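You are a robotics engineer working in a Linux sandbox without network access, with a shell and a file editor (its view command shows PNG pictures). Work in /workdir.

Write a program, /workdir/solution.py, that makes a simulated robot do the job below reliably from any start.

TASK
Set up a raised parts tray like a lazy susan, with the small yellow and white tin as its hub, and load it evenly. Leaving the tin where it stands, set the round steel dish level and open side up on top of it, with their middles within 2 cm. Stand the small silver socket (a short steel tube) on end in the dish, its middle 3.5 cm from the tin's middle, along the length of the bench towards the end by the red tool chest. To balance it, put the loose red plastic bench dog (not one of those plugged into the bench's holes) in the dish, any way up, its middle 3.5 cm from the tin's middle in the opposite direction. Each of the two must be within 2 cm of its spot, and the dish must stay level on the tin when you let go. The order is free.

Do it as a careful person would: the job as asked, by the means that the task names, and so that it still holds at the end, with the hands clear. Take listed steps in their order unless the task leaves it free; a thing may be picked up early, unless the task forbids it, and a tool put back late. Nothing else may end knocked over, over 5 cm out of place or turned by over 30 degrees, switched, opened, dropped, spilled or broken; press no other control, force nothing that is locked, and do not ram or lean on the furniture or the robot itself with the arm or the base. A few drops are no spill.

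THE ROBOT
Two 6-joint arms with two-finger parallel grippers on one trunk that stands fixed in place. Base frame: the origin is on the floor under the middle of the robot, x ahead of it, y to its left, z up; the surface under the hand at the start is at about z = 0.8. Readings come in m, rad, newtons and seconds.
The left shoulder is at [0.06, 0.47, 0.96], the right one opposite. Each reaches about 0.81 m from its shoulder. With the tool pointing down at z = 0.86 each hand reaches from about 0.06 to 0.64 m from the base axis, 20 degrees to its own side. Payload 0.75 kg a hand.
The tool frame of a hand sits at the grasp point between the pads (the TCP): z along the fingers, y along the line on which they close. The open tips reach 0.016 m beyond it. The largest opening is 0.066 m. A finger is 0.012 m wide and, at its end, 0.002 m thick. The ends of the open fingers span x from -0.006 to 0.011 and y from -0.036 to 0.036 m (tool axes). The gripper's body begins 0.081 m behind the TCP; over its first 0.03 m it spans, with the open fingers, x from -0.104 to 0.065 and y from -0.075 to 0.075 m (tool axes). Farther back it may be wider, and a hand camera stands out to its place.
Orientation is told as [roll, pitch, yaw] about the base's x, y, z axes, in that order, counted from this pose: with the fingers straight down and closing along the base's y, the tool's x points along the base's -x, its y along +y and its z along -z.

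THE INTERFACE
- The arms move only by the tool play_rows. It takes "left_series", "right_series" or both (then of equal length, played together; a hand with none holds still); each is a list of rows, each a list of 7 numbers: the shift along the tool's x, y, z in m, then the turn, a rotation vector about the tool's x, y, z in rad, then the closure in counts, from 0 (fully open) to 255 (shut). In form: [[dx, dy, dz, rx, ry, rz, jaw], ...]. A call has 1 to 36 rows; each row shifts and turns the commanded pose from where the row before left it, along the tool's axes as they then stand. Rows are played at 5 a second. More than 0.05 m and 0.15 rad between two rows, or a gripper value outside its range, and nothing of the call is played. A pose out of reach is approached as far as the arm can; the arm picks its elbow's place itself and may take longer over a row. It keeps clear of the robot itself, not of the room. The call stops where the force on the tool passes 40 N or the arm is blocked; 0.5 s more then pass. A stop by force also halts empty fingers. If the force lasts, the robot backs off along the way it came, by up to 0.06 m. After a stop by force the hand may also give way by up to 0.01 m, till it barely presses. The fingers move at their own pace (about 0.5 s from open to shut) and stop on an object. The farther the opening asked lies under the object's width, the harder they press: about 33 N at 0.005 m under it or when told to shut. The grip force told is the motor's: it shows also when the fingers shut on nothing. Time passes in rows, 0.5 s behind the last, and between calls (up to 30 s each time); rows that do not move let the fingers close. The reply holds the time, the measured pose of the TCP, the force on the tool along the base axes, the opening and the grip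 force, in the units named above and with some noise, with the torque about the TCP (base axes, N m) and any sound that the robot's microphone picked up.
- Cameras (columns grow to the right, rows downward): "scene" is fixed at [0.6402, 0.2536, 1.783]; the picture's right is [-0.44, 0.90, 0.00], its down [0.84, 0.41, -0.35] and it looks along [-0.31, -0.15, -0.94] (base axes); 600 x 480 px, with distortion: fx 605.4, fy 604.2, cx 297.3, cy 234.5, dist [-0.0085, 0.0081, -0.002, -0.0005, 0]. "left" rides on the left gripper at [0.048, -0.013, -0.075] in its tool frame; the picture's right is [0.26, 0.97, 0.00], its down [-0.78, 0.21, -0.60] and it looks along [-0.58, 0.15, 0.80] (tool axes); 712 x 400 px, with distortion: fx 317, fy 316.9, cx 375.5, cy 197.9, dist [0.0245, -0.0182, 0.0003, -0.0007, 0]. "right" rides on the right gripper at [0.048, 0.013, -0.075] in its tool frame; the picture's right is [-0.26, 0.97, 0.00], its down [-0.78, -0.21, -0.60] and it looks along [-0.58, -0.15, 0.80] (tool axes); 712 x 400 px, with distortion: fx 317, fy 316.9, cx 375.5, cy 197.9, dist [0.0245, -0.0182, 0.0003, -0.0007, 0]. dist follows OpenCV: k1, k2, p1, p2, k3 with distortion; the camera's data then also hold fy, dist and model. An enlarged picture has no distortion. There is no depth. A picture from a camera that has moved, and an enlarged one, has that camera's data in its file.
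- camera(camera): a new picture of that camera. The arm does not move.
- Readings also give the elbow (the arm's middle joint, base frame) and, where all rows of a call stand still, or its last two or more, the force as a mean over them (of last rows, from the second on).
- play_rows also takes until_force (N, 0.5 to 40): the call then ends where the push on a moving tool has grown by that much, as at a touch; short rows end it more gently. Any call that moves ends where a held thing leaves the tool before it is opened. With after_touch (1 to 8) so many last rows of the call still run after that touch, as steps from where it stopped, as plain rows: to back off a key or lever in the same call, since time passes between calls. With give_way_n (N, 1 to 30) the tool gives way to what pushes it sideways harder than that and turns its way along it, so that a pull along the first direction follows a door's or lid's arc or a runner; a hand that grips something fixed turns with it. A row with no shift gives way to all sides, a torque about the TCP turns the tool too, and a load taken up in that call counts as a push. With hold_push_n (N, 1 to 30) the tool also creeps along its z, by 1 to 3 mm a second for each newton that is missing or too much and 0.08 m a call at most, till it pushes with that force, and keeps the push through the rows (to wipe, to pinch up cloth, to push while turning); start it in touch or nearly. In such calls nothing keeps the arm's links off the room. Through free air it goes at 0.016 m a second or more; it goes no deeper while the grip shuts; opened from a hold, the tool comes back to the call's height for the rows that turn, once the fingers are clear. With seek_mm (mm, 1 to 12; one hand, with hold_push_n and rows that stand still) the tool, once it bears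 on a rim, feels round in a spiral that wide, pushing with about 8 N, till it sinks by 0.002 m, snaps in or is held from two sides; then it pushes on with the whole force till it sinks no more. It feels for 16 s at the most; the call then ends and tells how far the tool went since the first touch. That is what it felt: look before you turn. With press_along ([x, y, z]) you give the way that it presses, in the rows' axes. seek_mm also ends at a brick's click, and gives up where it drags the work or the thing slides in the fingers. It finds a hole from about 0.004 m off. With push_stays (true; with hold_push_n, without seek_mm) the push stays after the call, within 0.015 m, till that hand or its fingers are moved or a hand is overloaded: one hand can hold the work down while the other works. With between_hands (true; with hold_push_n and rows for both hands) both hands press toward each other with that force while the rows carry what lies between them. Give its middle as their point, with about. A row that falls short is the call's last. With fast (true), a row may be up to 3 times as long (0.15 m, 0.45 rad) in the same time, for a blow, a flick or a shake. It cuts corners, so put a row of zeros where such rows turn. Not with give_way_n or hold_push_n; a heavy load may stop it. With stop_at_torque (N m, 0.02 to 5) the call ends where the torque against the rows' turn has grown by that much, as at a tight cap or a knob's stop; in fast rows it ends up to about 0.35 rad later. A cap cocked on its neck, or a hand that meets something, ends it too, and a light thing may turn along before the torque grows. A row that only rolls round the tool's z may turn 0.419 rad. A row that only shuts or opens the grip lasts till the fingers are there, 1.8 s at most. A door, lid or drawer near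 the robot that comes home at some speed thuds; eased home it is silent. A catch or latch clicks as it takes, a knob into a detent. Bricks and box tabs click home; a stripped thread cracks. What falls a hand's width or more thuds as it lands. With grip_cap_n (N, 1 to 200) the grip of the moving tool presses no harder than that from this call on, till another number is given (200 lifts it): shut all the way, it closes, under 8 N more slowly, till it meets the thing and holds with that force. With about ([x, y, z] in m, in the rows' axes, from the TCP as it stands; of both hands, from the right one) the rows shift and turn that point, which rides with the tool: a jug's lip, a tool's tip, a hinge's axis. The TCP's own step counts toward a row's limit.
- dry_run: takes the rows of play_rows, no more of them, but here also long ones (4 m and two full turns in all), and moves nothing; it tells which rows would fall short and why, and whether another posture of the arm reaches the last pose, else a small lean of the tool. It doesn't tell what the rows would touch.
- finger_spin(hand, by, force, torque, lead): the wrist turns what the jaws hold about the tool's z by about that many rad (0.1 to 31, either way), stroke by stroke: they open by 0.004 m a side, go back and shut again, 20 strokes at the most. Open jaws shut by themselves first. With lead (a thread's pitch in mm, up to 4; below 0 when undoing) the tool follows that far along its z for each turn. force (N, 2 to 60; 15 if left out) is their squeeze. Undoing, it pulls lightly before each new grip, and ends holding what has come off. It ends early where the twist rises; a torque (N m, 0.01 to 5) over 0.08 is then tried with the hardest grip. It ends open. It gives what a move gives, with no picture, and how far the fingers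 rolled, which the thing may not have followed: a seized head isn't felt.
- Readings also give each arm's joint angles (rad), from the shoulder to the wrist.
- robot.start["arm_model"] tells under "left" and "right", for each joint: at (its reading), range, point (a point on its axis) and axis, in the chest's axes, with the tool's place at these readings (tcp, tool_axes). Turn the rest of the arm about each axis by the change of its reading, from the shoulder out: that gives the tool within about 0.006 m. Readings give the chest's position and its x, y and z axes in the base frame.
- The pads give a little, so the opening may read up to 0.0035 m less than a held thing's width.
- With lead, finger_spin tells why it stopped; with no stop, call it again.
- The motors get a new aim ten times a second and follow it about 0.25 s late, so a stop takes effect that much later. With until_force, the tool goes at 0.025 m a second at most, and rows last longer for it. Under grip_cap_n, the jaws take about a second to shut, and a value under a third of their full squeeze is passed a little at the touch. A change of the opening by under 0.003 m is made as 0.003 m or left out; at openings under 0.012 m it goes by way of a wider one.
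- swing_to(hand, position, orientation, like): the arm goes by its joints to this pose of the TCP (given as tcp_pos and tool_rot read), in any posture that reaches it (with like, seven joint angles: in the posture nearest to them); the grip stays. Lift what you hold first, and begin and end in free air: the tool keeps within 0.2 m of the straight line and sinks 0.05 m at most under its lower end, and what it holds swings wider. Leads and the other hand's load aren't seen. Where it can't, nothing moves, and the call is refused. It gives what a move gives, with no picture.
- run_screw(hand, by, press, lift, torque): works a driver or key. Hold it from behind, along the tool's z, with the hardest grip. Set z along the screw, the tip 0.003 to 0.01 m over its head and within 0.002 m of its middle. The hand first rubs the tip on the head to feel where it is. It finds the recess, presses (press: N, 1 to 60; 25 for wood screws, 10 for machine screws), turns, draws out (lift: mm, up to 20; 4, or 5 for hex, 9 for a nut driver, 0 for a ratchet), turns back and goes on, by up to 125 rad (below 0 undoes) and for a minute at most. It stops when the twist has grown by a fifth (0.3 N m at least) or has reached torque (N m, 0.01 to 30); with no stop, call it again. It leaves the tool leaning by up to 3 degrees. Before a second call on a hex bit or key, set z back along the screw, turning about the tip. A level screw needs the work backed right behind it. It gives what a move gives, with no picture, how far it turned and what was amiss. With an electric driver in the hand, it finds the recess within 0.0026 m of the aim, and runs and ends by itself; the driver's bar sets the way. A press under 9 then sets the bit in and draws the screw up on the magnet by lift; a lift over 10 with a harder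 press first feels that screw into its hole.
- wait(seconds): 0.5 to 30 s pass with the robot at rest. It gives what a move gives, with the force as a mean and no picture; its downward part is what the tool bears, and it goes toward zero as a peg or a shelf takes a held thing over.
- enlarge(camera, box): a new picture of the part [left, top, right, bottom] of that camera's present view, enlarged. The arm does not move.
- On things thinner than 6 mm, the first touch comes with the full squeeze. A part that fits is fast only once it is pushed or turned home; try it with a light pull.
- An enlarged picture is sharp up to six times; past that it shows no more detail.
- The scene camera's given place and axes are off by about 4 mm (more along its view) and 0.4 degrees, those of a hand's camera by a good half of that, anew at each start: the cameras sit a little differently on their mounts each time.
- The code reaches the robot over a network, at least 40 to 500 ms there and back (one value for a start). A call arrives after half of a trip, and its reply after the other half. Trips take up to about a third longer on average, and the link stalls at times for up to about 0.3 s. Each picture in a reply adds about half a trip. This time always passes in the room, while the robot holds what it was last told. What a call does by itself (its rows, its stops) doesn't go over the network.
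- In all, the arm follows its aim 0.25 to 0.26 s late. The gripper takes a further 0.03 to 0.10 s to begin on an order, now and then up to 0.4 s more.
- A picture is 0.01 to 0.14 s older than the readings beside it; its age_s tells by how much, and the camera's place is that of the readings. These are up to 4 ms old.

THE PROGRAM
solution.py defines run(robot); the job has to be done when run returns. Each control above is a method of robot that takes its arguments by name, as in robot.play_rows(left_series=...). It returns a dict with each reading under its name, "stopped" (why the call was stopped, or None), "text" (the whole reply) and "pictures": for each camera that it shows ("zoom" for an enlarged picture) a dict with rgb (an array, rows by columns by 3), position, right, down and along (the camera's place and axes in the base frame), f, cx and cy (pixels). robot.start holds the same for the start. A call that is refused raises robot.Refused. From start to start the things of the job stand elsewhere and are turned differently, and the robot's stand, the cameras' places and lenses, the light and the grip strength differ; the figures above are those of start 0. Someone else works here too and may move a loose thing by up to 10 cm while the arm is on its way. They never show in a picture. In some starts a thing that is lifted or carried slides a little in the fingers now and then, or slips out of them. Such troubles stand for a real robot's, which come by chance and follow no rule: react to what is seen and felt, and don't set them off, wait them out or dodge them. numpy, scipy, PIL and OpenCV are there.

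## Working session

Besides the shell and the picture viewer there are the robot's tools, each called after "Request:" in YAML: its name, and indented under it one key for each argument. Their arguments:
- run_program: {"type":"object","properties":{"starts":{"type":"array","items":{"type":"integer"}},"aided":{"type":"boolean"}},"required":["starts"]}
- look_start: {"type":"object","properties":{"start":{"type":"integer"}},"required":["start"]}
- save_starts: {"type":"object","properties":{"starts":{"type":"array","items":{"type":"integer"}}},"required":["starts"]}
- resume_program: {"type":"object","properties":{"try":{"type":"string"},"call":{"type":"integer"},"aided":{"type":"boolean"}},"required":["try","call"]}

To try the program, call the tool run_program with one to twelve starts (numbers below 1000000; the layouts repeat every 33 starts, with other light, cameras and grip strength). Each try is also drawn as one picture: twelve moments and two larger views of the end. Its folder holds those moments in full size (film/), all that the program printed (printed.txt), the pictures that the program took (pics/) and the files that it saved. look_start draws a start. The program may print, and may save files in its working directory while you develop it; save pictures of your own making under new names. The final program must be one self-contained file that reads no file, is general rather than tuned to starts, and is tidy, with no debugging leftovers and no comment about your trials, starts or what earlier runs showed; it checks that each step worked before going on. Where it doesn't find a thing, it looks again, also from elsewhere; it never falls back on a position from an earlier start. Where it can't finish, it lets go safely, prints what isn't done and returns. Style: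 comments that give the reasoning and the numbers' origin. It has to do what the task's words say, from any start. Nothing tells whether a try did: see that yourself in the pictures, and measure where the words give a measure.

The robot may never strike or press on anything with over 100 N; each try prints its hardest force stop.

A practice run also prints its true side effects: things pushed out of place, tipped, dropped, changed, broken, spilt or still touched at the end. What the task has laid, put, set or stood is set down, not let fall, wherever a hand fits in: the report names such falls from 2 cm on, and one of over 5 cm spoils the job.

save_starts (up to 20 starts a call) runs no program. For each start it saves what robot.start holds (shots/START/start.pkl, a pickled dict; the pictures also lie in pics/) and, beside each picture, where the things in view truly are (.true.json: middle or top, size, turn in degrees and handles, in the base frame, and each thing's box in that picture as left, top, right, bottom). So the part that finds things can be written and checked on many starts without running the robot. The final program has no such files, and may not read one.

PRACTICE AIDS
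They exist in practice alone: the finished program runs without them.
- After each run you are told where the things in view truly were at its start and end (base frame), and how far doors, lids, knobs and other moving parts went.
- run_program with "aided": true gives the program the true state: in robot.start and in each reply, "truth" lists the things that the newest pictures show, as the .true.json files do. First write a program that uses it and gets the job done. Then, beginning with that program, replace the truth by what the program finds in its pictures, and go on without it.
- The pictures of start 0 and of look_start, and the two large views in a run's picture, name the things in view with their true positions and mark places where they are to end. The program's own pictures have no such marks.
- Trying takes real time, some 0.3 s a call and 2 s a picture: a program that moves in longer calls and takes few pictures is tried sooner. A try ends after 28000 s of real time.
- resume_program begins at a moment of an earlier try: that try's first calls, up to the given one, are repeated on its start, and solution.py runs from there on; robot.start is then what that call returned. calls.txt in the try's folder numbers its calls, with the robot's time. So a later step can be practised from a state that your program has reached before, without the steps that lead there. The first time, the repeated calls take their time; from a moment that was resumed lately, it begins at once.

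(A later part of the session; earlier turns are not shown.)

```bash
cd /workdir && ls -la . src dev && cat src/1_geometry.py
```

```text
.:
total 40
drwxr-xr-x  9 agent agent 4096 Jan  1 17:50 .
drwxr-xr-x 22 root  root  4096 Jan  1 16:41 ..
drwxr-xr-x  3 agent agent 4096 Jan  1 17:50 dev
drwxr-xr-x  2 agent agent 4096 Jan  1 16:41 pics
drwxr-xr-x 10 agent agent 4096 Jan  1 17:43 runs
drwxr-xr-x 22 agent agent 4096 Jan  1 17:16 shots
-rw-r--r--  1 agent agent  949 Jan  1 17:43 solution.py
drwxr-xr-x  2 agent agent 4096 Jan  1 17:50 src
drwxr-xr-x  3 agent agent 4096 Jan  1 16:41 start0
drwxr-xr-x  2 agent agent 4096 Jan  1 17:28 view

dev:
total 72
drwxr-xr-x 3 agent agent  4096 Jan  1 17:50 .
drwxr-xr-x 9 agent agent  4096 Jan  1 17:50 ..
drwxr-xr-x 2 agent agent  4096 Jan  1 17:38 __pycache__
-rw-r--r-- 1 agent agent  3988 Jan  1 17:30 base.py
-rw-r--r-- 1 agent agent   335 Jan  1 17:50 build.py
-rw-r--r-- 1 agent agent  1306 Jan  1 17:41 fric.py
-rw-r--r-- 1 agent agent   931 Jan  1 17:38 kin.py
-rw-r--r-- 1 agent agent  1527 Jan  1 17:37 reg0.py
-rw-r--r-- 1 agent agent  3916 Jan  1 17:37 reg1.py
-rw-r--r-- 1 agent agent   990 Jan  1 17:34 sheet.py
-rw-r--r-- 1 agent agent 28193 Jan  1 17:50 sol.py
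-rw-r--r-- 1 agent agent   763 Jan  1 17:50 t_coarse.py

src:
total 40
drwxr-xr-x 2 agent agent  4096 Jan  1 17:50 .
drwxr-xr-x 9 agent agent  4096 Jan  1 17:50 ..
-rw-r--r-- 1 agent agent  9455 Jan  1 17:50 1_geometry.py
-rw-r--r-- 1 agent agent 18736 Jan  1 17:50 2_vision.py
"""Set the steel dish on the tin, then load it with the bench dog and the socket.

The program works in rounds: survey the bench, pick the next thing that is not
at its spot, plan a grasp and a set-down that are in reach and clear of
everything else, and carry them out. Every round begins with a new survey, so a
thing that was moved, has slipped or stands badly is simply dealt with again.

The arms' readings are off by several degrees and millimetres. The wood of the
bench top corrects them: the scene camera maps its grain, and each picture of a
hand camera is matched to that map. All places below are in the map's frame,
which is the base frame as the scene camera gives it. Units are m and rad.
"""
import copy
from dataclasses import dataclass, field, replace

import cv2
import numpy as np
from scipy.optimize import least_squares
from scipy.spatial.transform import Rotation

BENCH = 0.80                         # height of the bench top
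UP = np.array([0.0, 0.0, 1.0])
FINGERS_DOWN = np.diag([-1.0, 1.0, -1.0])    # the tool's axes at roll = pitch = yaw = 0

# The task's measures.
SPOT_RADIUS = 0.035
TOLERANCE = 0.02

# Sizes of the things, measured in close-up pictures.
TIN_RADIUS, TIN_HEIGHT = 0.037, 0.072
STICKER_RADIUS, STICKER_HEIGHT = 0.011, 0.069     # the yellow dot on the tin's lid
DISH_RADIUS, DISH_HEIGHT = 0.075, 0.042
FLOOR_RADIUS, FLOOR_HEIGHT = 0.0625, 0.012        # the dish's floor lies on a thick foot
SOCKET_RADIUS, SOCKET_HEIGHT, BORE_RADIUS = 0.009, 0.028, 0.0069
HEAD = np.array([0.044, 0.027, 0.016])            # the dog is this block on a round peg
PEG_RADIUS, DOG_HEIGHT = 0.0095, 0.041
HEAD_MIDDLE = UP * (DOG_HEIGHT - HEAD[2]) / 2

# The gripper, from the robot's description.
WIDEST = 0.066
TIP = 0.016                          # the fingertips reach this far beyond the TCP
WRIST = 0.2                          # from the wrist's middle to the TCP (arm model)


class Setback(Exception):
    """A step did not work out; the next round starts again from a survey."""


def turn(vector):
    """Rotation matrices of rotation vectors."""
    return Rotation.from_rotvec(vector).as_matrix()


def turn_vector(matrix):
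    return Rotation.from_matrix(matrix).as_rotvec()


def unit(vector):
    return vector / (np.linalg.norm(vector, axis=-1, keepdims=True) + 1e-12)


def apart(a, b):
    """Horizontal distance."""
    return np.linalg.norm((np.asarray(a) - b)[..., :2], axis=-1)


def ramp(value, low, high):
    return np.clip((value - low) / (high - low), 0, 1)


def blur(image, sigma):
    return cv2.GaussianBlur(image, (0, 0), sigma)


def attitude(yaw, tilt=0.0, roll=0.0):
    """Tool axes: fingers down, tilted forward about the closing line, rolled sideways, yawed."""
    return turn(yaw * UP) @ turn([roll, 0, 0]) @ turn([0, -tilt, 0]) @ FINGERS_DOWN


@dataclass
class Pose:
    """A place, and three axes as the columns of a matrix."""
    place: np.ndarray
    axes: np.ndarray = field(default_factory=lambda: np.eye(3))

    def to_world(self, points):
        return self.place + np.asarray(points) @ self.axes.T

    def to_local(self, points):
        return (np.asarray(points) - self.place) @ self.axes

    def carry(self, local):
        """Where a pose given in this frame lies in the world."""
        return replace(local, place=self.to_world(local.place), axes=self.axes @ local.axes)

    def relative(self, pose):
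        """A world pose as seen from this frame."""
        return replace(pose, place=self.to_local(pose.place), axes=self.axes.T @ pose.axes)

    def inverse(self):
        return Pose(-self.place @ self.axes, self.axes.T)

    def shifted(self, shift):
        return replace(self, place=self.place + shift)

    def backed(self, distance):
        return self.shifted(-distance * self.axes[:, 2])

    def angle_to(self, other):
        return np.linalg.norm(turn_vector(self.axes.T @ other.axes))


def ring(radius, height, count=24):
    """A closed circle about the z axis, anticlockwise from above."""
    angle = np.linspace(0, 2 * np.pi, count + 1)
    return np.stack([radius * np.cos(angle), radius * np.sin(angle), np.full(count + 1, height)], -1)


def block(half_x, half_y, low, high):
    return np.array([[x, y, z] for x in (-half_x, half_x) for y in (-half_y, half_y) for z in (low, high)])


def rod(radius, low, high, count=12):
    return np.vstack([ring(radius, low, count), ring(radius, high, count)])


# Each thing as convex parts about its middle, with its own z along its axis.
# The dog's head has rounded corners, hence two blocks that each fall short by 2 mm.
PARTS = {
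    "tin": [rod(TIN_RADIUS, -TIN_HEIGHT / 2, TIN_HEIGHT / 2)],
    "dish": [np.vstack([ring(DISH_RADIUS, DISH_HEIGHT / 2), ring(FLOOR_RADIUS, -DISH_HEIGHT / 2)])],
    "socket": [rod(SOCKET_RADIUS, -SOCKET_HEIGHT / 2, SOCKET_HEIGHT / 2)],
    "dog": [np.vstack([block(HEAD[0] / 2 - x, HEAD[1] / 2 - y, DOG_HEIGHT / 2 - HEAD[2], DOG_HEIGHT / 2)
                       for x, y in ((0, 0.002), (0.002, 0))]),
            rod(PEG_RADIUS, -DOG_HEIGHT / 2, DOG_HEIGHT / 2 - HEAD[2])],
}

# How each thing can rest, as a turn from upright. The dog: on its peg, on its head, on a
# long side, on a short side, or leaning on a short side's edge and the peg's end.
RESTS = {
    "tin": [[0, 0, 0]],
    "dish": [[0, 0, 0]],
    "socket": [[0, 0, 0], [np.pi / 2, 0, 0]],
    "dog": [[0, 0, 0], [np.pi, 0, 0], [np.pi / 2, 0, 0], [0, np.pi / 2, 0],
            [0, np.pi / 2 - np.arctan2(HEAD[0] / 2 - PEG_RADIUS, DOG_HEIGHT - HEAD[2]), 0]],
}


def rod_distance(points, radius, low, high):
    radial = np.hypot(points[..., 0], points[..., 1]) - radius
    axial = np.abs(points[..., 2] - (low + high) / 2) - (high - low) / 2
    return np.hypot(np.maximum(radial, 0), np.maximum(axial, 0)) + np.minimum(np.maximum(radial, axial), 0)


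@dataclass
class Thing(Pose):
    """One of the four things at a pose (of its middle), and how well a picture bore that out."""
    name: str = ""
    fit: float = 0.0

    @classmethod
    def resting(cls, name, where, support, rest=(0, 0, 0), yaw=0.0):
        return cls(np.array([where[0], where[1], 0.0]), turn(yaw * UP) @ turn(rest), name).set_on(support)

    def set_on(self, support):
        return self.shifted(UP * (support - self.foot))

    @property
    def points(self):
        return self.to_world(np.vstack(PARTS[self.name]))

    @property
    def foot(self):
        return self.points[:, 2].min()

    @property
    def top(self):
        return self.points[:, 2].max()

    @property
    def lean(self):
        """Angle between the thing's axis and the vertical, either way up."""
        return np.arccos(min(1.0, abs(self.axes[2, 2])))

    def distance(self, points):
        """From the thing's surface to each point; below zero inside."""
        local = self.to_local(points)
        if self.name == "tin":
            return rod_distance(local, TIN_RADIUS, -TIN_HEIGHT / 2, TIN_HEIGHT / 2)
        if self.name == "socket":
            return rod_distance(local, SOCKET_RADIUS, -SOCKET_HEIGHT / 2, SOCKET_HEIGHT / 2)
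        if self.name == "dog":
            over = np.abs(local - HEAD_MIDDLE) - HEAD / 2
            head = np.linalg.norm(np.maximum(over, 0), axis=-1) + np.minimum(over.max(-1), 0)
            return np.minimum(head, rod_distance(local, PEG_RADIUS, -DOG_HEIGHT / 2, HEAD_MIDDLE[2]))
        # The dish: its foot, and its wall as a thin cone from the floor's edge to the rim.
        floor = FLOOR_HEIGHT - DISH_HEIGHT / 2
        wall = np.array([DISH_RADIUS - 0.002 - FLOOR_RADIUS, DISH_HEIGHT - FLOOR_HEIGHT])
        section = np.stack([np.hypot(local[..., 0], local[..., 1]) - FLOOR_RADIUS, local[..., 2] - floor], -1)
        nearest = np.clip(section @ wall / (wall @ wall), 0, 1)[..., None] * wall
        return np.minimum(np.linalg.norm(section - nearest, axis=-1) - 0.001,
                          rod_distance(local, FLOOR_RADIUS, -DISH_HEIGHT / 2, floor))


# A finger's sections, measured in side views: place along the tool's z, half width,
# and how far its inner and outer faces lie beyond half the opening.
FINGER = np.array([[0.016, 0.005, 0.000, 0.002], [0.008, 0.008, 0.000, 0.005], [0.000, 0.010, 0.001, 0.009],
                   [-0.010, 0.013, 0.002, 0.013], [-0.020, 0.016, 0.002, 0.017], [-0.030, 0.019, 0.003, 0.022],
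                   [-0.042, 0.026, 0.004, 0.025], [-0.055, 0.029, 0.005, 0.025]])


def finger_points(opening, side):
    return np.array([[x * half, side * (opening / 2 + face), z] for z, half, inner, outer in FINGER
                     for x in (-1, 0, 1) for face in (inner, outer)])


def sheet_points(xs, ys, z):
    return np.array([[x, y, z] for x in xs for y in ys])


# The faces of the hand's body that look towards the fingertips, from the same side views.
BODY = np.vstack([
    sheet_points((-0.02, 0, 0.02), np.linspace(-0.078, 0.078, 11), -0.067),       # finger rail
    sheet_points((-0.038, 0.032), np.linspace(-0.078, 0.078, 7), -0.088),         # its back plate
    sheet_points((0.04, 0.054, 0.065), (-0.024, -0.008, 0.008, 0.024), -0.072),   # camera
    sheet_points((-0.117, -0.1), (-0.027, 0, 0.027), -0.097),                     # bracket opposite it
    sheet_points((-0.08, -0.06), (-0.027, 0, 0.027), -0.108),
    ring(0.04, -0.14, 8), ring(0.045, -WRIST, 8)])                                # wrist


def hand_points(opening):
    return np.vstack([finger_points(opening, 1), finger_points(opening, -1), BODY])
```

```bash
cd /workdir && cat src/2_vision.py
```

```text
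class View:
    """A picture, the pose of its camera (right, down, along), and maps made from it."""

    def __init__(self, picture):
        self.rgb = np.asarray(picture["rgb"], np.float32)
        self.height, self.width = self.rgb.shape[:2]
        u, _, vt = np.linalg.svd(np.array([picture[k] for k in ("right", "down", "along")], float).T)
        self.pose = Pose(np.array(picture["position"], float), u @ vt)
        self.focal = np.array([picture["f"], picture.get("fy", picture["f"])], float)
        self.centre = np.array([picture["cx"], picture["cy"]], float)
        self.dist = np.array(picture.get("dist", np.zeros(5)), float)
        self.clear = np.ones((self.height, self.width), np.float32)     # 0 where a finger is in the way
        self._edges = {}

        # Colour ratios hold in sun and shade alike. Warmth is 0.5 to 0.8 for wood, the dog
        # and the sticker, and near 0 for steel. Hue is under 0.25 for the dog's red,
        # 0.45 to 0.7 for wood and about 0.8 for the sticker's yellow.
        r, g, b = cv2.split(blur(self.rgb, 1.0))
        warmth = (r - b) / (r + 6)
        hue = (g - b) / (np.maximum(r - b, 0) + 3)
        self.grey = ramp(warmth, 0.42, 0.2)
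        self.red = ramp(warmth, 0.25, 0.4) * ramp(hue, 0.38, 0.24)
        self.yellow = ramp(warmth, 0.15, 0.3) * ramp(hue, 0.5, 0.65)
        self.wood = (1 - self.grey) * (1 - self.red)

    def seen_from(self, pose):
        other = copy.copy(self)
        other.pose = pose
        return other

    def project(self, points):
        local = self.pose.to_local(points)
        depth = np.maximum(local[..., 2], 1e-3)
        x, y = local[..., 0] / depth, local[..., 1] / depth
        if self.dist.any():
            k1, k2, p1, p2, k3 = self.dist
            r2 = np.minimum(x * x + y * y, 2.5)      # the lens model only holds inside the picture
            gain = 1 + r2 * (k1 + r2 * (k2 + r2 * k3))
            x, y = (x * gain + 2 * p1 * x * y + p2 * (r2 + 2 * x * x),
                    y * gain + p1 * (r2 + 2 * y * y) + 2 * p2 * x * y)
        return np.stack([x, y], -1) * self.focal + self.centre

    def on_level(self, pixels, height):
        """Where the rays through these pixels meet a level plane."""
        pixels = np.asarray(pixels, float)
        flat = cv2.undistortPoints(((pixels - self.centre) / self.focal).reshape(-1, 1, 2), np.eye(3), self.dist)
        rays = np.concatenate([flat.reshape(pixels.shape), np.ones(pixels.shape[:-1] + (1,))], -1) @ self.pose.axes.T
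        return self.pose.place + rays * (height - self.pose.place[2]) / np.minimum(rays[..., 2:], -1e-3)

    def pixels_per_metre(self, place):
        return self.focal[0] / max(self.pose.to_local(place)[2], 0.03)

    def sample(self, image, points):
        """The image's values at a 2-D array of world points; 0 outside the picture."""
        pixels = np.clip(self.project(points), -9, 9999).astype(np.float32)
        return cv2.remap(image, pixels[..., 0], pixels[..., 1], cv2.INTER_LINEAR)

    def shows(self, points):
        """The share of these points that are in the picture and not behind a finger."""
        return float(self.sample(self.clear, np.reshape(points, (1, -1, 3))).mean())

    def hide(self, points):
        """Mark a convex body that stands in front of everything else."""
        hull = cv2.convexHull(np.clip(self.project(points), -5000, 5000).astype(np.int32))
        cv2.fillConvexPoly(self.clear, hull, 0)
        cv2.polylines(self.clear, [hull], True, 0, 5)

    def edges(self, sigma):
        """Per pixel: the colour gradient's strength and direction, and the gradient of greyness."""
        sigma = float(2 ** (np.round(2 * np.log2(np.clip(sigma, 1, 8))) / 2))
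        if sigma not in self._edges:
            def slopes(image):
                return [cv2.Sobel(image, cv2.CV_32F, *d, scale=sigma / 8) for d in ((1, 0), (0, 1))]
            gx, gy = slopes(blur(np.log(blur(self.rgb, 0.7) + 10), sigma))
            xx, xy, yy = (gx * gx).mean(2), (gx * gy).mean(2), (gy * gy).mean(2)
            # A step of 12 % in brightness has a slope of 0.05 and counts half: wood grain and
            # noise stay below that, and no single glint outweighs the rest of an outline.
            strength = np.sqrt(xx + yy) + 1e-6
            weight = 1 / (strength * (strength + 0.05))
            maps = [(xx - yy) * weight, 2 * xy * weight, *slopes(blur(self.grey, sigma))]
            self._edges[sigma] = np.dstack(maps).reshape(-1, 4)
        return self._edges[sigma]

    def support(self, lines, sigma):
        """How well the picture bears out polylines (trials x points x 3), each from about 0 to 1.

        Returns the match with edges of any kind, and that with a step from steel on the
        line's left to wood on its right. Hidden parts count neither for nor against.
        """
        pixels = self.project(lines)
        along = unit(np.diff(pixels, axis=-2))
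        x, y = np.moveaxis(np.rint((pixels[:, 1:] + pixels[:, :-1]) / 2), -1, 0)
        inside = (x >= 0) & (x < self.width) & (y >= 0) & (y < self.height)
        index = np.where(inside, y * self.width + x, 0).astype(np.intp)
        seen = self.clear.ravel()[index] * inside
        maps = self.edges(sigma)[index]
        nx, ny = along[..., 1], -along[..., 0]
        edge = maps[..., 0] * (nx * nx - ny * ny) + maps[..., 1] * 2 * nx * ny
        step = (maps[..., 2] * nx + maps[..., 3] * ny) / 0.35       # slope of a full, slightly soft step
        count = 0.85 * seen.sum(-1) + 0.15 * seen.shape[-1]
        return (edge * seen).sum(-1) / count, (step * seen).sum(-1) / count


def placed(points, places, axes):
    """Local points at each of many trial poses."""
    return places[:, None] + points @ axes.transpose(0, 2, 1)


def rate_dish(view, places, axes, sigma):
    rim, step = view.support(placed(ring(DISH_RADIUS, DISH_HEIGHT / 2 - 0.0005, 90), places, axes), sigma)
    floor, _ = view.support(placed(ring(FLOOR_RADIUS, FLOOR_HEIGHT - DISH_HEIGHT / 2, 60), places, axes), sigma)
    return 0.35 * rim + 0.4 * step + 0.25 * floor


def rate_tin(view, places, axes, sigma):
    rim, step = view.support(placed(ring(TIN_RADIUS - 0.0003, TIN_HEIGHT / 2 - 0.001, 60), places, axes), sigma)
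    dot, hole = view.support(placed(ring(STICKER_RADIUS, STICKER_HEIGHT - TIN_HEIGHT / 2), places, axes), sigma)
    return 0.3 * rim + 0.25 * step + 0.2 * dot - 0.25 * hole


def rate_socket(view, places, axes, sigma):
    """The outline of a tube: both rings of the end that faces the camera, two sides, the far end's arc."""
    eye = view.pose.place - places
    facing = np.sum(unit(eye) * axes[:, :, 2], -1)
    axis = axes[:, :, 2] * np.where(facing < 0, -1, 1)[:, None]
    side = unit(np.cross(axis, eye))
    frame = np.stack([np.cross(side, axis), side, axis], -1)
    near, far = ring(SOCKET_RADIUS, SOCKET_HEIGHT / 2), ring(SOCKET_RADIUS, -SOCKET_HEIGHT / 2)
    outline = np.vstack([near[6:18], np.linspace(near[18], far[18], 8, endpoint=False), far[18:24], far[:6],
                         np.linspace(far[6], near[6], 9)])
    edge, step = view.support(placed(outline, places, frame), sigma)
    end, _ = view.support(placed(near, places, frame), sigma)
    bore, _ = view.support(placed(ring(BORE_RADIUS, SOCKET_HEIGHT / 2), places, frame), sigma)
    share = 0.5 * ramp(np.abs(facing), 0.1, 0.5)        # seen from the side, the end shows no rings
    return (1 - share) * edge + share * (end + bore) / 2 + 0.3 * step


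def rate_dog(view, places, axes, sigma):
    """Overlap (intersection over union) of the dog's silhouette with the red around it."""
    scale = min(1.0, 2.0 / sigma)
    size = int(view.pixels_per_metre(places[0]) * 0.09 * scale) + 1
    corner = view.project(places[0]) - size / 2 / scale
    window = np.array([[scale, 0, -corner[0] * scale], [0, scale, -corner[1] * scale]])
    clear = cv2.warpAffine(view.clear, window, (size, size))
    red = cv2.warpAffine(view.red, window, (size, size)) * clear
    parts = [((view.project(placed(part, places, axes)) - corner) * scale * 16).astype(np.int32)
             for part in PARTS["dog"]]
    rates, red_area = [], red.sum()
    for outlines in zip(*parts):
        mask = np.zeros((size, size), np.uint8)
        for outline in outlines:
            cv2.fillConvexPoly(mask, cv2.convexHull(outline), 1, shift=4)
        common, area = (cv2.mean(image, mask)[0] * cv2.countNonZero(mask) for image in (red, clear))
        rates.append(common / (area + red_area - common + 1))
    return np.array(rates)


RATE = {"dish": rate_dish, "tin": rate_tin, "socket": rate_socket, "dog": rate_dog}
# Least rating at which a thing counts as seen: between those of true and of false finds.
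SEEN = {"dish": 0.35, "tin": 0.35, "socket": 0.33, "dog": 0.72}


def search(rate, spread, rounds, count):
    """Maximise rate(trials, fineness) around zero by the cross-entropy method.

    The fineness runs from 0 to 1 over the rounds, so that a coarse look leads into a sharp one.
    """
    random = np.random.default_rng(0)
    free = np.flatnonzero(spread)
    best, shape = np.zeros(len(spread)), np.eye(len(free))
    for fineness in np.minimum(1, np.linspace(0, 1.4, rounds)):
        steps = random.multivariate_normal(np.zeros(len(free)), shape, count)
        steps[0] = 0
        trials = np.tile(best, (count, 1))
        trials[:, free] += steps * spread[free]
        rates = rate(trials, fineness)
        order = np.argsort(-rates)
        best = trials[order[0]]
        elite = steps[order[:count // 8]] - steps[order[0]]
        shape = 0.8 * elite.T @ elite / len(elite) + 0.08 * shape
    return best, float(rates[order[0]])


def refine(thing, views, shift, twist=(0, 0, 0), frame=np.eye(3), rounds=9):
    """Fit a thing to pictures. shift and twist: how far it may be off along and about the frame's axes."""
    def poses(trials):
        return thing.place + trials[:, :3] @ frame.T, turn(trials[:, 3:] @ frame.T) @ thing.axes

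    def rate(trials, fineness):
        coarse = np.clip(max(shift) / 3, 0.0008, 0.003 if thing.name != "socket" else 0.0012)
        detail = coarse ** (1 - fineness) * 0.0004 ** fineness
        return np.mean([RATE[thing.name](view, *poses(trials), detail * view.pixels_per_metre(thing.place))
                        for view in views], 0)

    best, fit = search(rate, np.array([*shift, *twist], float), rounds, 100 if thing.name == "dog" else 400)
    places, axes = poses(best[None])
    return replace(thing, place=places[0], axes=axes[0], fit=fit)


def fit_resting(name, views, near, support, doubt):
    """The best of a thing's ways to rest on a level support, within about doubt of the sight line to near."""
    pixel = views[0].project(near)
    tries = []
    for rest in RESTS[name]:
        round_about_vertical = name != "dog" and not any(rest)
        yaws = [0.0] if round_about_vertical else np.arange(12) * np.pi / 6
        guesses = [Thing.resting(name, near, support, rest, yaw) for yaw in yaws]
        place = views[0].on_level(pixel, guesses[0].place[2])
        twist = (0, 0, 0 if round_about_vertical else 0.25)
        if len(guesses) > 1:
            rates = RATE[name](views[0], np.tile(place, (len(yaws), 1)), np.array([g.axes for g in guesses]),
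                               0.0012 * views[0].pixels_per_metre(place))
            guesses = [guesses[i] for i in np.argsort(-rates)[:2]] if name == "dog" else guesses[:6]
        tries += [refine(replace(guess, place=place), views, (doubt, doubt, 0), twist) for guess in guesses]
    return max(tries, key=lambda thing: thing.fit)


# Where things are looked for: the part of the bench that an arm can reach, in 2 mm cells.
CELL = 0.002
SEARCH_X, SEARCH_Y = np.arange(0.2, 0.76, CELL), np.arange(-0.76, 0.76, CELL)


def level_grid(xs, ys, height):
    return np.dstack([*np.meshgrid(xs, ys, indexing="ij"), np.full((len(xs), len(ys)), height)])


def ring_mean(image, inner, outer):
    """The mean over a ring about each cell."""
    offsets = np.arange(-int(outer / CELL), int(outer / CELL) + 1) * CELL
    radius = np.hypot(*np.meshgrid(offsets, offsets))
    kernel = ((radius >= inner) & (radius <= outer)).astype(np.float32)
    return cv2.filter2D(image, -1, kernel / kernel.sum(), borderType=cv2.BORDER_CONSTANT)


def sightings(name, view, support, count):
    """The likeliest places of a thing in a wide view, by its colour and size, best first."""
    height = support + {"dish": DISH_HEIGHT, "tin": STICKER_HEIGHT, "socket": 0.018, "dog": 0.025}[name]
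    grid = level_grid(SEARCH_X, SEARCH_Y, height)
    grey, wood = (view.sample(image * view.clear, grid) for image in (view.grey, view.wood))
    if name == "dish":
        likely = ring_mean(grey, 0, 0.07) * ring_mean(grey, 0.062, 0.072) * ring_mean(wood, 0.078, 0.088)
    elif name == "tin":
        likely = ring_mean(1 - grey, 0, 0.008) * ring_mean(grey, 0.015, 0.034) ** 2
        likely *= ring_mean(view.sample(view.yellow * view.clear, grid), 0, 0.008) + 0.2
    elif name == "socket":
        likely = ring_mean(grey, 0, 0.008) * ring_mean(wood, 0.014, 0.022) ** 2
    else:
        red = view.sample(view.red * view.clear, grid)
        likely = ring_mean(red, 0, 0.022) * (0.3 + ring_mean(1 - red, 0.035, 0.045)) * (0.5 + ring_mean(wood, 0.03, 0.05))
    found = []
    while len(found) < count and likely.max() > 0.03:
        found.append(grid[np.unravel_index(likely.argmax(), likely.shape)])
        likely[apart(grid, found[-1]) < (0.025 if name == "socket" else 0.045)] = 0
    return found


class GrainMap:
    """The bench top's grain and scratches as seen from straight above."""

    STEP = 0.0005                    # about one pixel of a hand camera over the bench
    CORNER = np.array([0.15, -0.9])
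    SHAPE = (1600, 3600)
    PATCH = 24                       # half the side of a matched patch, in cells

    def __init__(self):
        self.grain = np.zeros(self.SHAPE, np.float32)
        self.known = np.zeros(self.SHAPE, bool)

    def flatten(self, view, low, high):
        """A view's grain between two corner cells, freed of the light; and where it is wood."""
        grid = level_grid(*(self.CORNER[k] + self.STEP * np.arange(low[k], high[k]) for k in (0, 1)), BENCH)
        wood = view.sample(view.wood * view.clear * (view.rgb[..., 0] > 14), grid)
        wood = cv2.erode((blur(wood, 1.5) > 0.5).astype(np.float32), np.ones((7, 7), np.uint8))
        light = np.log(view.sample(view.rgb, grid) @ np.float32([0.3, 0.6, 0.1]) + 4)
        grain = (blur(light, 1) - blur(light * wood, 3) / (blur(wood, 3) + 1e-4)) * wood
        # Long streaks would match anywhere along the bench, so most of them is taken out.
        grain = (grain - 0.7 * cv2.GaussianBlur(grain, (0, 0), sigmaX=10, sigmaY=0.01)) * wood
        return grain / np.sqrt(blur(grain * grain, 5) / (blur(wood, 5) + 1e-3) + 1e-5), wood > 0, grid

    def cell(self, place):
        return np.clip(((np.asarray(place)[..., :2] - self.CORNER) / self.STEP).astype(int), 0, self.SHAPE)

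    def add(self, view):
        cells = self.cell(view.on_level([[x, y] for x in (0, view.width) for y in (0, view.height)], BENCH))
        low, high = cells.min(0), cells.max(0)
        if (high - low).min() > 20:
            grain, wood, _ = self.flatten(view, low, high)
            window = np.s_[low[0]:high[0], low[1]:high[1]]
            np.copyto(self.grain[window], grain, where=wood & ~self.known[window])
            self.known[window] |= wood

    def matches(self, view, reach):
        """Pairs of places: where the view puts a patch of wood, and where the map has it."""
        ahead = view.pose.place + 0.12 * unit(view.pose.axes[:, 2] * [1, 1, 0])
        low = np.clip(self.cell(ahead) - 400, 0, np.array(self.SHAPE) - 800)
        grain, wood, grid = self.flatten(view, low, low + 800)
        half, wide = self.PATCH, self.PATCH + reach
        seen, mapped = [], []
        for i in range(half, 800 - half, half):
            for j in range(half, 800 - half, half):
                a, b = low + (i, j)
                patch = np.s_[i - half:i + half, j - half:j + half]
                if (wood[patch].mean() < 0.7 or not (wide <= a <= self.SHAPE[0] - wide and wide <= b <= self.SHAPE[1] - wide)
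                        or self.known[a - half:a + half, b - half:b + half].mean() < 0.3):
                    continue
                match = cv2.matchTemplate(self.grain[a - wide:a + wide, b - wide:b + wide], grain[patch], cv2.TM_CCORR)
                _, peak, _, (x, y) = cv2.minMaxLoc(match)
                if 0 < x < 2 * reach and 0 < y < 2 * reach and peak > 0.2 * np.sum(grain[patch] ** 2):
                    # A parabola through the peak and its neighbours gives the fraction of a cell.
                    before, after = match[[y - 1, y], [x, x - 1]], match[[y + 1, y], [x, x + 1]]
                    offset = np.array([y, x]) - reach + 0.5 * (before - after) / (before + after - 2 * peak - 1e-6)
                    seen.append(grid[i, j])
                    mapped.append(grid[i, j, :2] + offset * self.STEP)
        return np.reshape(seen, (-1, 3)), np.reshape(mapped, (-1, 2))

    def locate(self, view, trust):
        """The pose of a hand's camera that lines its picture up with the map, or None.

        trust: how far the view's own pose may be off (rad, m). It settles what a small patch of wood leaves open.
        """
        def pose_at(x):
            return Pose(view.pose.place + x[3:], turn(x[:3]) @ view.pose.axes)

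        def misses(x, rays, mapped):
            pose = pose_at(x)
            rays = rays @ pose.axes.T
            return (pose.place + rays * (BENCH - pose.place[2]) / rays[:, 2:])[:, :2] - mapped

        def cost(x, rays, mapped):
            return np.r_[misses(x, rays, mapped).ravel() / self.STEP, x / np.repeat(trust, 3)]

        x = np.zeros(6)
        for reach in (int(2 * (trust[1] + 0.15 * trust[0]) / self.STEP) + 10, 12, 5):
            seen, mapped = self.matches(view.seen_from(pose_at(x)), reach)
            if len(seen) >= 12 and reach > 12:
                _, agree = cv2.estimateAffine2D(np.float32(seen[:, :2]), np.float32(mapped),
                                                ransacReprojThreshold=0.002, maxIters=5000)
                seen, mapped = seen[agree.ravel() > 0], mapped[agree.ravel() > 0]
            if len(seen) < 8:
                return None
            rays = pose_at(x).to_local(seen)
            x = least_squares(cost, x, args=(rays, mapped), loss="cauchy").x
        # By chance about one patch in ten would land this near; a true match has nearly all of them.
        good = np.linalg.norm(misses(x, rays, mapped), axis=1) < 0.0006
        return pose_at(x) if good.sum() >= 20 and good.mean() > 0.6 else None
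```

```bash
cd /workdir && cat dev/build.py dev/base.py dev/kin.py dev/t_coarse.py dev/sheet.py; cat solution.py
```

```text
import glob,sys
src='\n\n'.join(open(f).read().rstrip('\n')+'\n' for f in sorted(glob.glob('/workdir/src/[0-9]_*.py')))
open('/workdir/dev/sol.py','w').write(src)
if len(sys.argv)>1:
    open('/workdir/solution.py','w').write(src if sys.argv[1]=='final' else "import sys; sys.path.insert(0,'/workdir/dev')\nfrom harness import run\n")
import numpy as np, cv2, pickle, json
from scipy.spatial.transform import Rotation as Rot
DOWN=np.diag([-1.,1,-1])
SH={'left':np.array([.06,.47,.96]),'right':np.array([.06,-.47,.96])}
def rv(v): return Rot.from_rotvec(v).as_matrix()
def log(R): return Rot.from_matrix(R).as_rotvec()
def read_pose(r,h):
    return np.array(r[h+'_tcp_pos'],float), Rot.from_euler('xyz',r[h+'_tool_rot']).as_matrix()@DOWN
def attitude(yaw,tilt=0.,roll=0.):
    return rv([0,0,yaw])@rv([roll,0,0])@rv([0,-tilt,0])@DOWN
class Cam:
    def __init__(s,p):
        s.rgb=p.get('rgb'); s.p=np.array(p['position'],float)
        R=np.array([p['right'],p['down'],p['along']],float).T
        u,_,vt=np.linalg.svd(R); s.R=u@vt
        s.fx=p['f']; s.fy=p.get('fy',p['f']); s.cx=p['cx']; s.cy=p['cy']
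        s.d=np.array(p.get('dist',np.zeros(5)),float)
    def project(s,P):
        q=(np.asarray(P)-s.p)@s.R
        z=np.maximum(q[...,2],1e-3); x=q[...,0]/z; y=q[...,1]/z
        r2=np.minimum(x*x+y*y,2.5); k1,k2,p1,p2,k3=s.d
        g=1+r2*(k1+r2*(k2+r2*k3))
        return np.stack([s.fx*(x*g+2*p1*x*y+p2*(r2+2*x*x))+s.cx, s.fy*(y*g+p1*(r2+2*y*y)+2*p2*x*y)+s.cy],-1)
    def ray(s,uv):
        uv=np.asarray(uv,float)
        K=np.array([[s.fx,0,s.cx],[0,s.fy,s.cy],[0,0,1]])
        n=cv2.undistortPoints(uv.reshape(-1,1,2),K,s.d).reshape(uv.shape)
        return np.concatenate([n,np.ones(n.shape[:-1]+(1,))],-1)@s.R.T
    def on_plane(s,uv,z):
        d=s.ray(uv); return s.p+d*((z-s.p[2])/d[...,2:3])
class Dev:
    def __init__(s,robot):
        s.robot=robot; s.r=robot.start; s.jaw={'left':0,'right':0}; s.log=[]; s.truth={}
        s.take(robot.start)
    def take(s,r):
        if 'left_tcp_pos' in r: s.r=r
        for t in r.get('truth',[]): s.truth[t['name']]=t
        return r
    def pose(s,h): return read_pose(s.r,h)
    def rows(s,h,p,R,step=.03,turn=.12,start=None):
        p0,R0=start or s.pose(h)
        w=log(R0.T@R); n=max(1,int(np.ceil(max(np.linalg.norm(p-p0)/step,np.linalg.norm(w)/turn))))
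        out=[]
        for i in range(n):
            Ri=R0@rv(w*i/n)
            out.append([*map(float,Ri.T@(p-p0)/n),*map(float,w/n),s.jaw[h]])
        return out
    def play(s,h,rows,**kw):
        for i in range(0,len(rows),36):
            r=s.take(s.robot.play_rows(**{h+'_series':rows[i:i+36]},**kw))
            if r['stopped']: print('STOP',r['stopped']); break
        return r
    def move(s,h,p,R,fix=2,verbose=True,**kw):
        p=np.array(p,float)
        for i in range(1+fix):
            s.play(h,s.rows(h,p,R,**kw))
            q,Q=s.pose(h); e=q-p; a=log(Q@R.T)
            if verbose: print('  move',h,p.round(3),'err mm',(e*1e3).round(1),'deg',np.degrees(a).round(1),'F',s.r[h+'_wrist_force'])
            if np.linalg.norm(e)<.0015 and np.linalg.norm(a)<.02: break
    def grip(s,h,jaw,**kw):
        s.jaw[h]=jaw
        return s.play(h,[[0,0,0,0,0,0,jaw]],**kw)
    def shot(s,cam,tag,box=None):
        r=s.robot.enlarge(camera=cam,box=[int(b) for b in box]) if box is not None else s.robot.camera(camera=cam)
        s.take(r); p=r['pictures']['zoom' if box is not None else cam]
        s.log.append(dict(tag=tag,cam=cam,pic=p,r={k:v for k,v in s.r.items() if k not in('pictures','truth')},truth=dict(s.truth)))
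        return Cam(p)
    def zoom_at(s,scene,P,k,tag):
        u,v=scene.project(P); w,h=300/k,240/k
        u=np.clip(u,w,600-w); v=np.clip(v,h,480-h)
        return s.shot('scene',tag,[u-w,v-h,u+w,v+h])
    def park(s,h):
        sg=1 if h=='left' else -1
        s.move(h,[.09,sg*.19,1.05],attitude(0),fix=0)
    def save(s): pickle.dump(s.log,open('log.pkl','wb'))
NAMES=dict(dish='steel parts dish',tin='small wax polish tin',sock='thirteen millimetre socket',dog='bench dog')
def reach_tilt(h,p,lim=.585):
    for t in np.radians(np.arange(0,46,5)):
        d=np.hypot(*(p-SH[h])[:2])-.2*np.sin(t); z=p[2]+.2*np.cos(t)-.96
        if np.hypot(d,z)<lim: return t
    return None
def azimuth(h,p): return np.arctan2(p[1]-SH[h][1],p[0]-SH[h][0])
from base import *
J=[0,1,3,4,5,6]
class Kin:
    def __init__(s,start,h):
        m=start['arm_model'][h]; c=np.array([0,0,.96])
        s.at=np.array(m['at'])[J]; s.pt=np.array(m['point'])[J]+c; s.ax=np.array(m['axis'])[J]; s.ax/=np.linalg.norm(s.ax,axis=1)[:,None]
        s.tcp=np.array(m['tcp'])+c; u,_,vt=np.linalg.svd(np.array(m['tool_axes']).T); s.R=u@vt
    def fk(s,q):
        R=np.eye(3); t=np.zeros(3); A=[];P=[]
        for a,p,d in zip(s.ax,s.pt,q-s.at):
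            A.append(R@a); P.append(R@p+t); E=rv(a*d); t=t+R@(p-E@p); R=R@E
        p=R@s.tcp+t; A=np.array(A)
        return p,R@s.R,np.vstack([np.cross(A,p-np.array(P)).T,A.T])
    def ik(s,p,R,q):
        q=np.array(q,float)
        for i in range(60):
            a,B,Jm=s.fk(q); e=np.r_[p-a,log(R@B.T)]
            if np.abs(e).max()<1e-6: break
            d=np.linalg.solve(Jm.T@Jm+1e-6*np.eye(6),Jm.T@e); q+=d*min(1,.3/np.abs(d).max())
        return q
import sys; sys.path.insert(0,'/workdir/dev')
from sol import *
import pickle,json,time
N=dict(dish='steel parts dish',tin='small wax polish tin',socket='thirteen millimetre socket',dog='bench dog')
for i in map(int,sys.argv[1:]):
    s=pickle.load(open(f'shots/{i}/start.pkl','rb')); T={t['name']:t for t in json.load(open(f'shots/{i}/pics/000_scene.true.json'))['things']}
    v=View(s['pictures']['scene']); o=f'{i:3d}'
    for k,n in N.items():
        if n not in T: o+=f' {k} hidden'; continue
        c=sightings(k,v,BENCH,8); d=[apart(p,T[n]['centre']) for p in c]
        j=int(np.argmin(d)); f=fit_resting(k,[v],c[j],BENCH,.004)
        o+=f' | {k} #{j} {d[j]*1e3:3.0f} fit {f.fit:.2f} {((f.place-T[n]["centre"])*1e3).round().astype(int)}'
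    print(o)
import pickle,sys,numpy as np,cv2
def sheet(ims,out,cols=3,w=600,labels=None):
    t=[]
    for i,a in enumerate(ims):
        if a.ndim==2: a=np.dstack([a]*3)
        b=cv2.resize(np.ascontiguousarray(a),(w,int(a.shape[0]*w/a.shape[1])),interpolation=cv2.INTER_AREA)
        if labels: cv2.putText(b,str(labels[i]),(4,16),0,.5,(0,255,255),1)
        t.append(b)
    rows=[t[i:i+cols] for i in range(0,len(t),cols)]
    H=[max(b.shape[0] for b in r) for r in rows]
    o=np.zeros((sum(H),cols*w,3),np.uint8); y=0
    for r,h in zip(rows,H):
        for j,b in enumerate(r): o[y:y+b.shape[0],j*w:(j+1)*w]=b
        y+=h
    cv2.imwrite(out,o[...,::-1])
if __name__=='__main__':
    L=pickle.load(open(sys.argv[1]+'/log.pkl','rb'))
    L=[e for e in L if any(k in e['tag'] for k in sys.argv[2].split(','))]
    sheet([e['pic']['rgb'] for e in L],'/workdir/view/a.png',int(sys.argv[3]) if len(sys.argv)>3 else 3,int(sys.argv[4]) if len(sys.argv)>4 else 500,[e['tag']+' '+e['cam'] for e in L])
import sys; sys.path.insert(0,'/workdir/dev')
from kin import *
def run(robot):
    d=Dev(robot)
    d.take(robot.wait(seconds=.5))
    sc=d.shot('scene','scene')
    P={k:np.array(d.truth[n]['centre']) for k,n in NAMES.items()}
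    for k in P: d.zoom_at(sc,P[k],2.5,'ref_'+k); d.zoom_at(sc,P[k],6 if k!='dish' else 4,'zoom_'+k)
    for h,k,back,z,t in(('right','dog',.03,.87,0),('right','sock',.05,.85,.4),('right','tin',.11,.90,.2),('left','dish',.10,.89,.3)):
        az=azimuth(h,P[k])+(-.5 if k=='tin' else 0); u=np.array([np.cos(az),np.sin(az),0]); p=P[k]-back*u
        d.move(h,[*p[:2],.98],attitude(az,t),fix=0,verbose=False)
        d.move(h,[*p[:2],z],attitude(az,t),verbose=False); c=d.shot(h,'side_'+k)
        d.move(h,[*p[:2],.98],attitude(az,t),fix=0,verbose=False)
        if k=='tin': d.park(h)
    for j in (0,50,100,150,200,230,245,255):
        d.grip(h,j); print(j,d.r[h+'_width'],d.r[h+'_finger_force'],end='; ')
    d.save()
```

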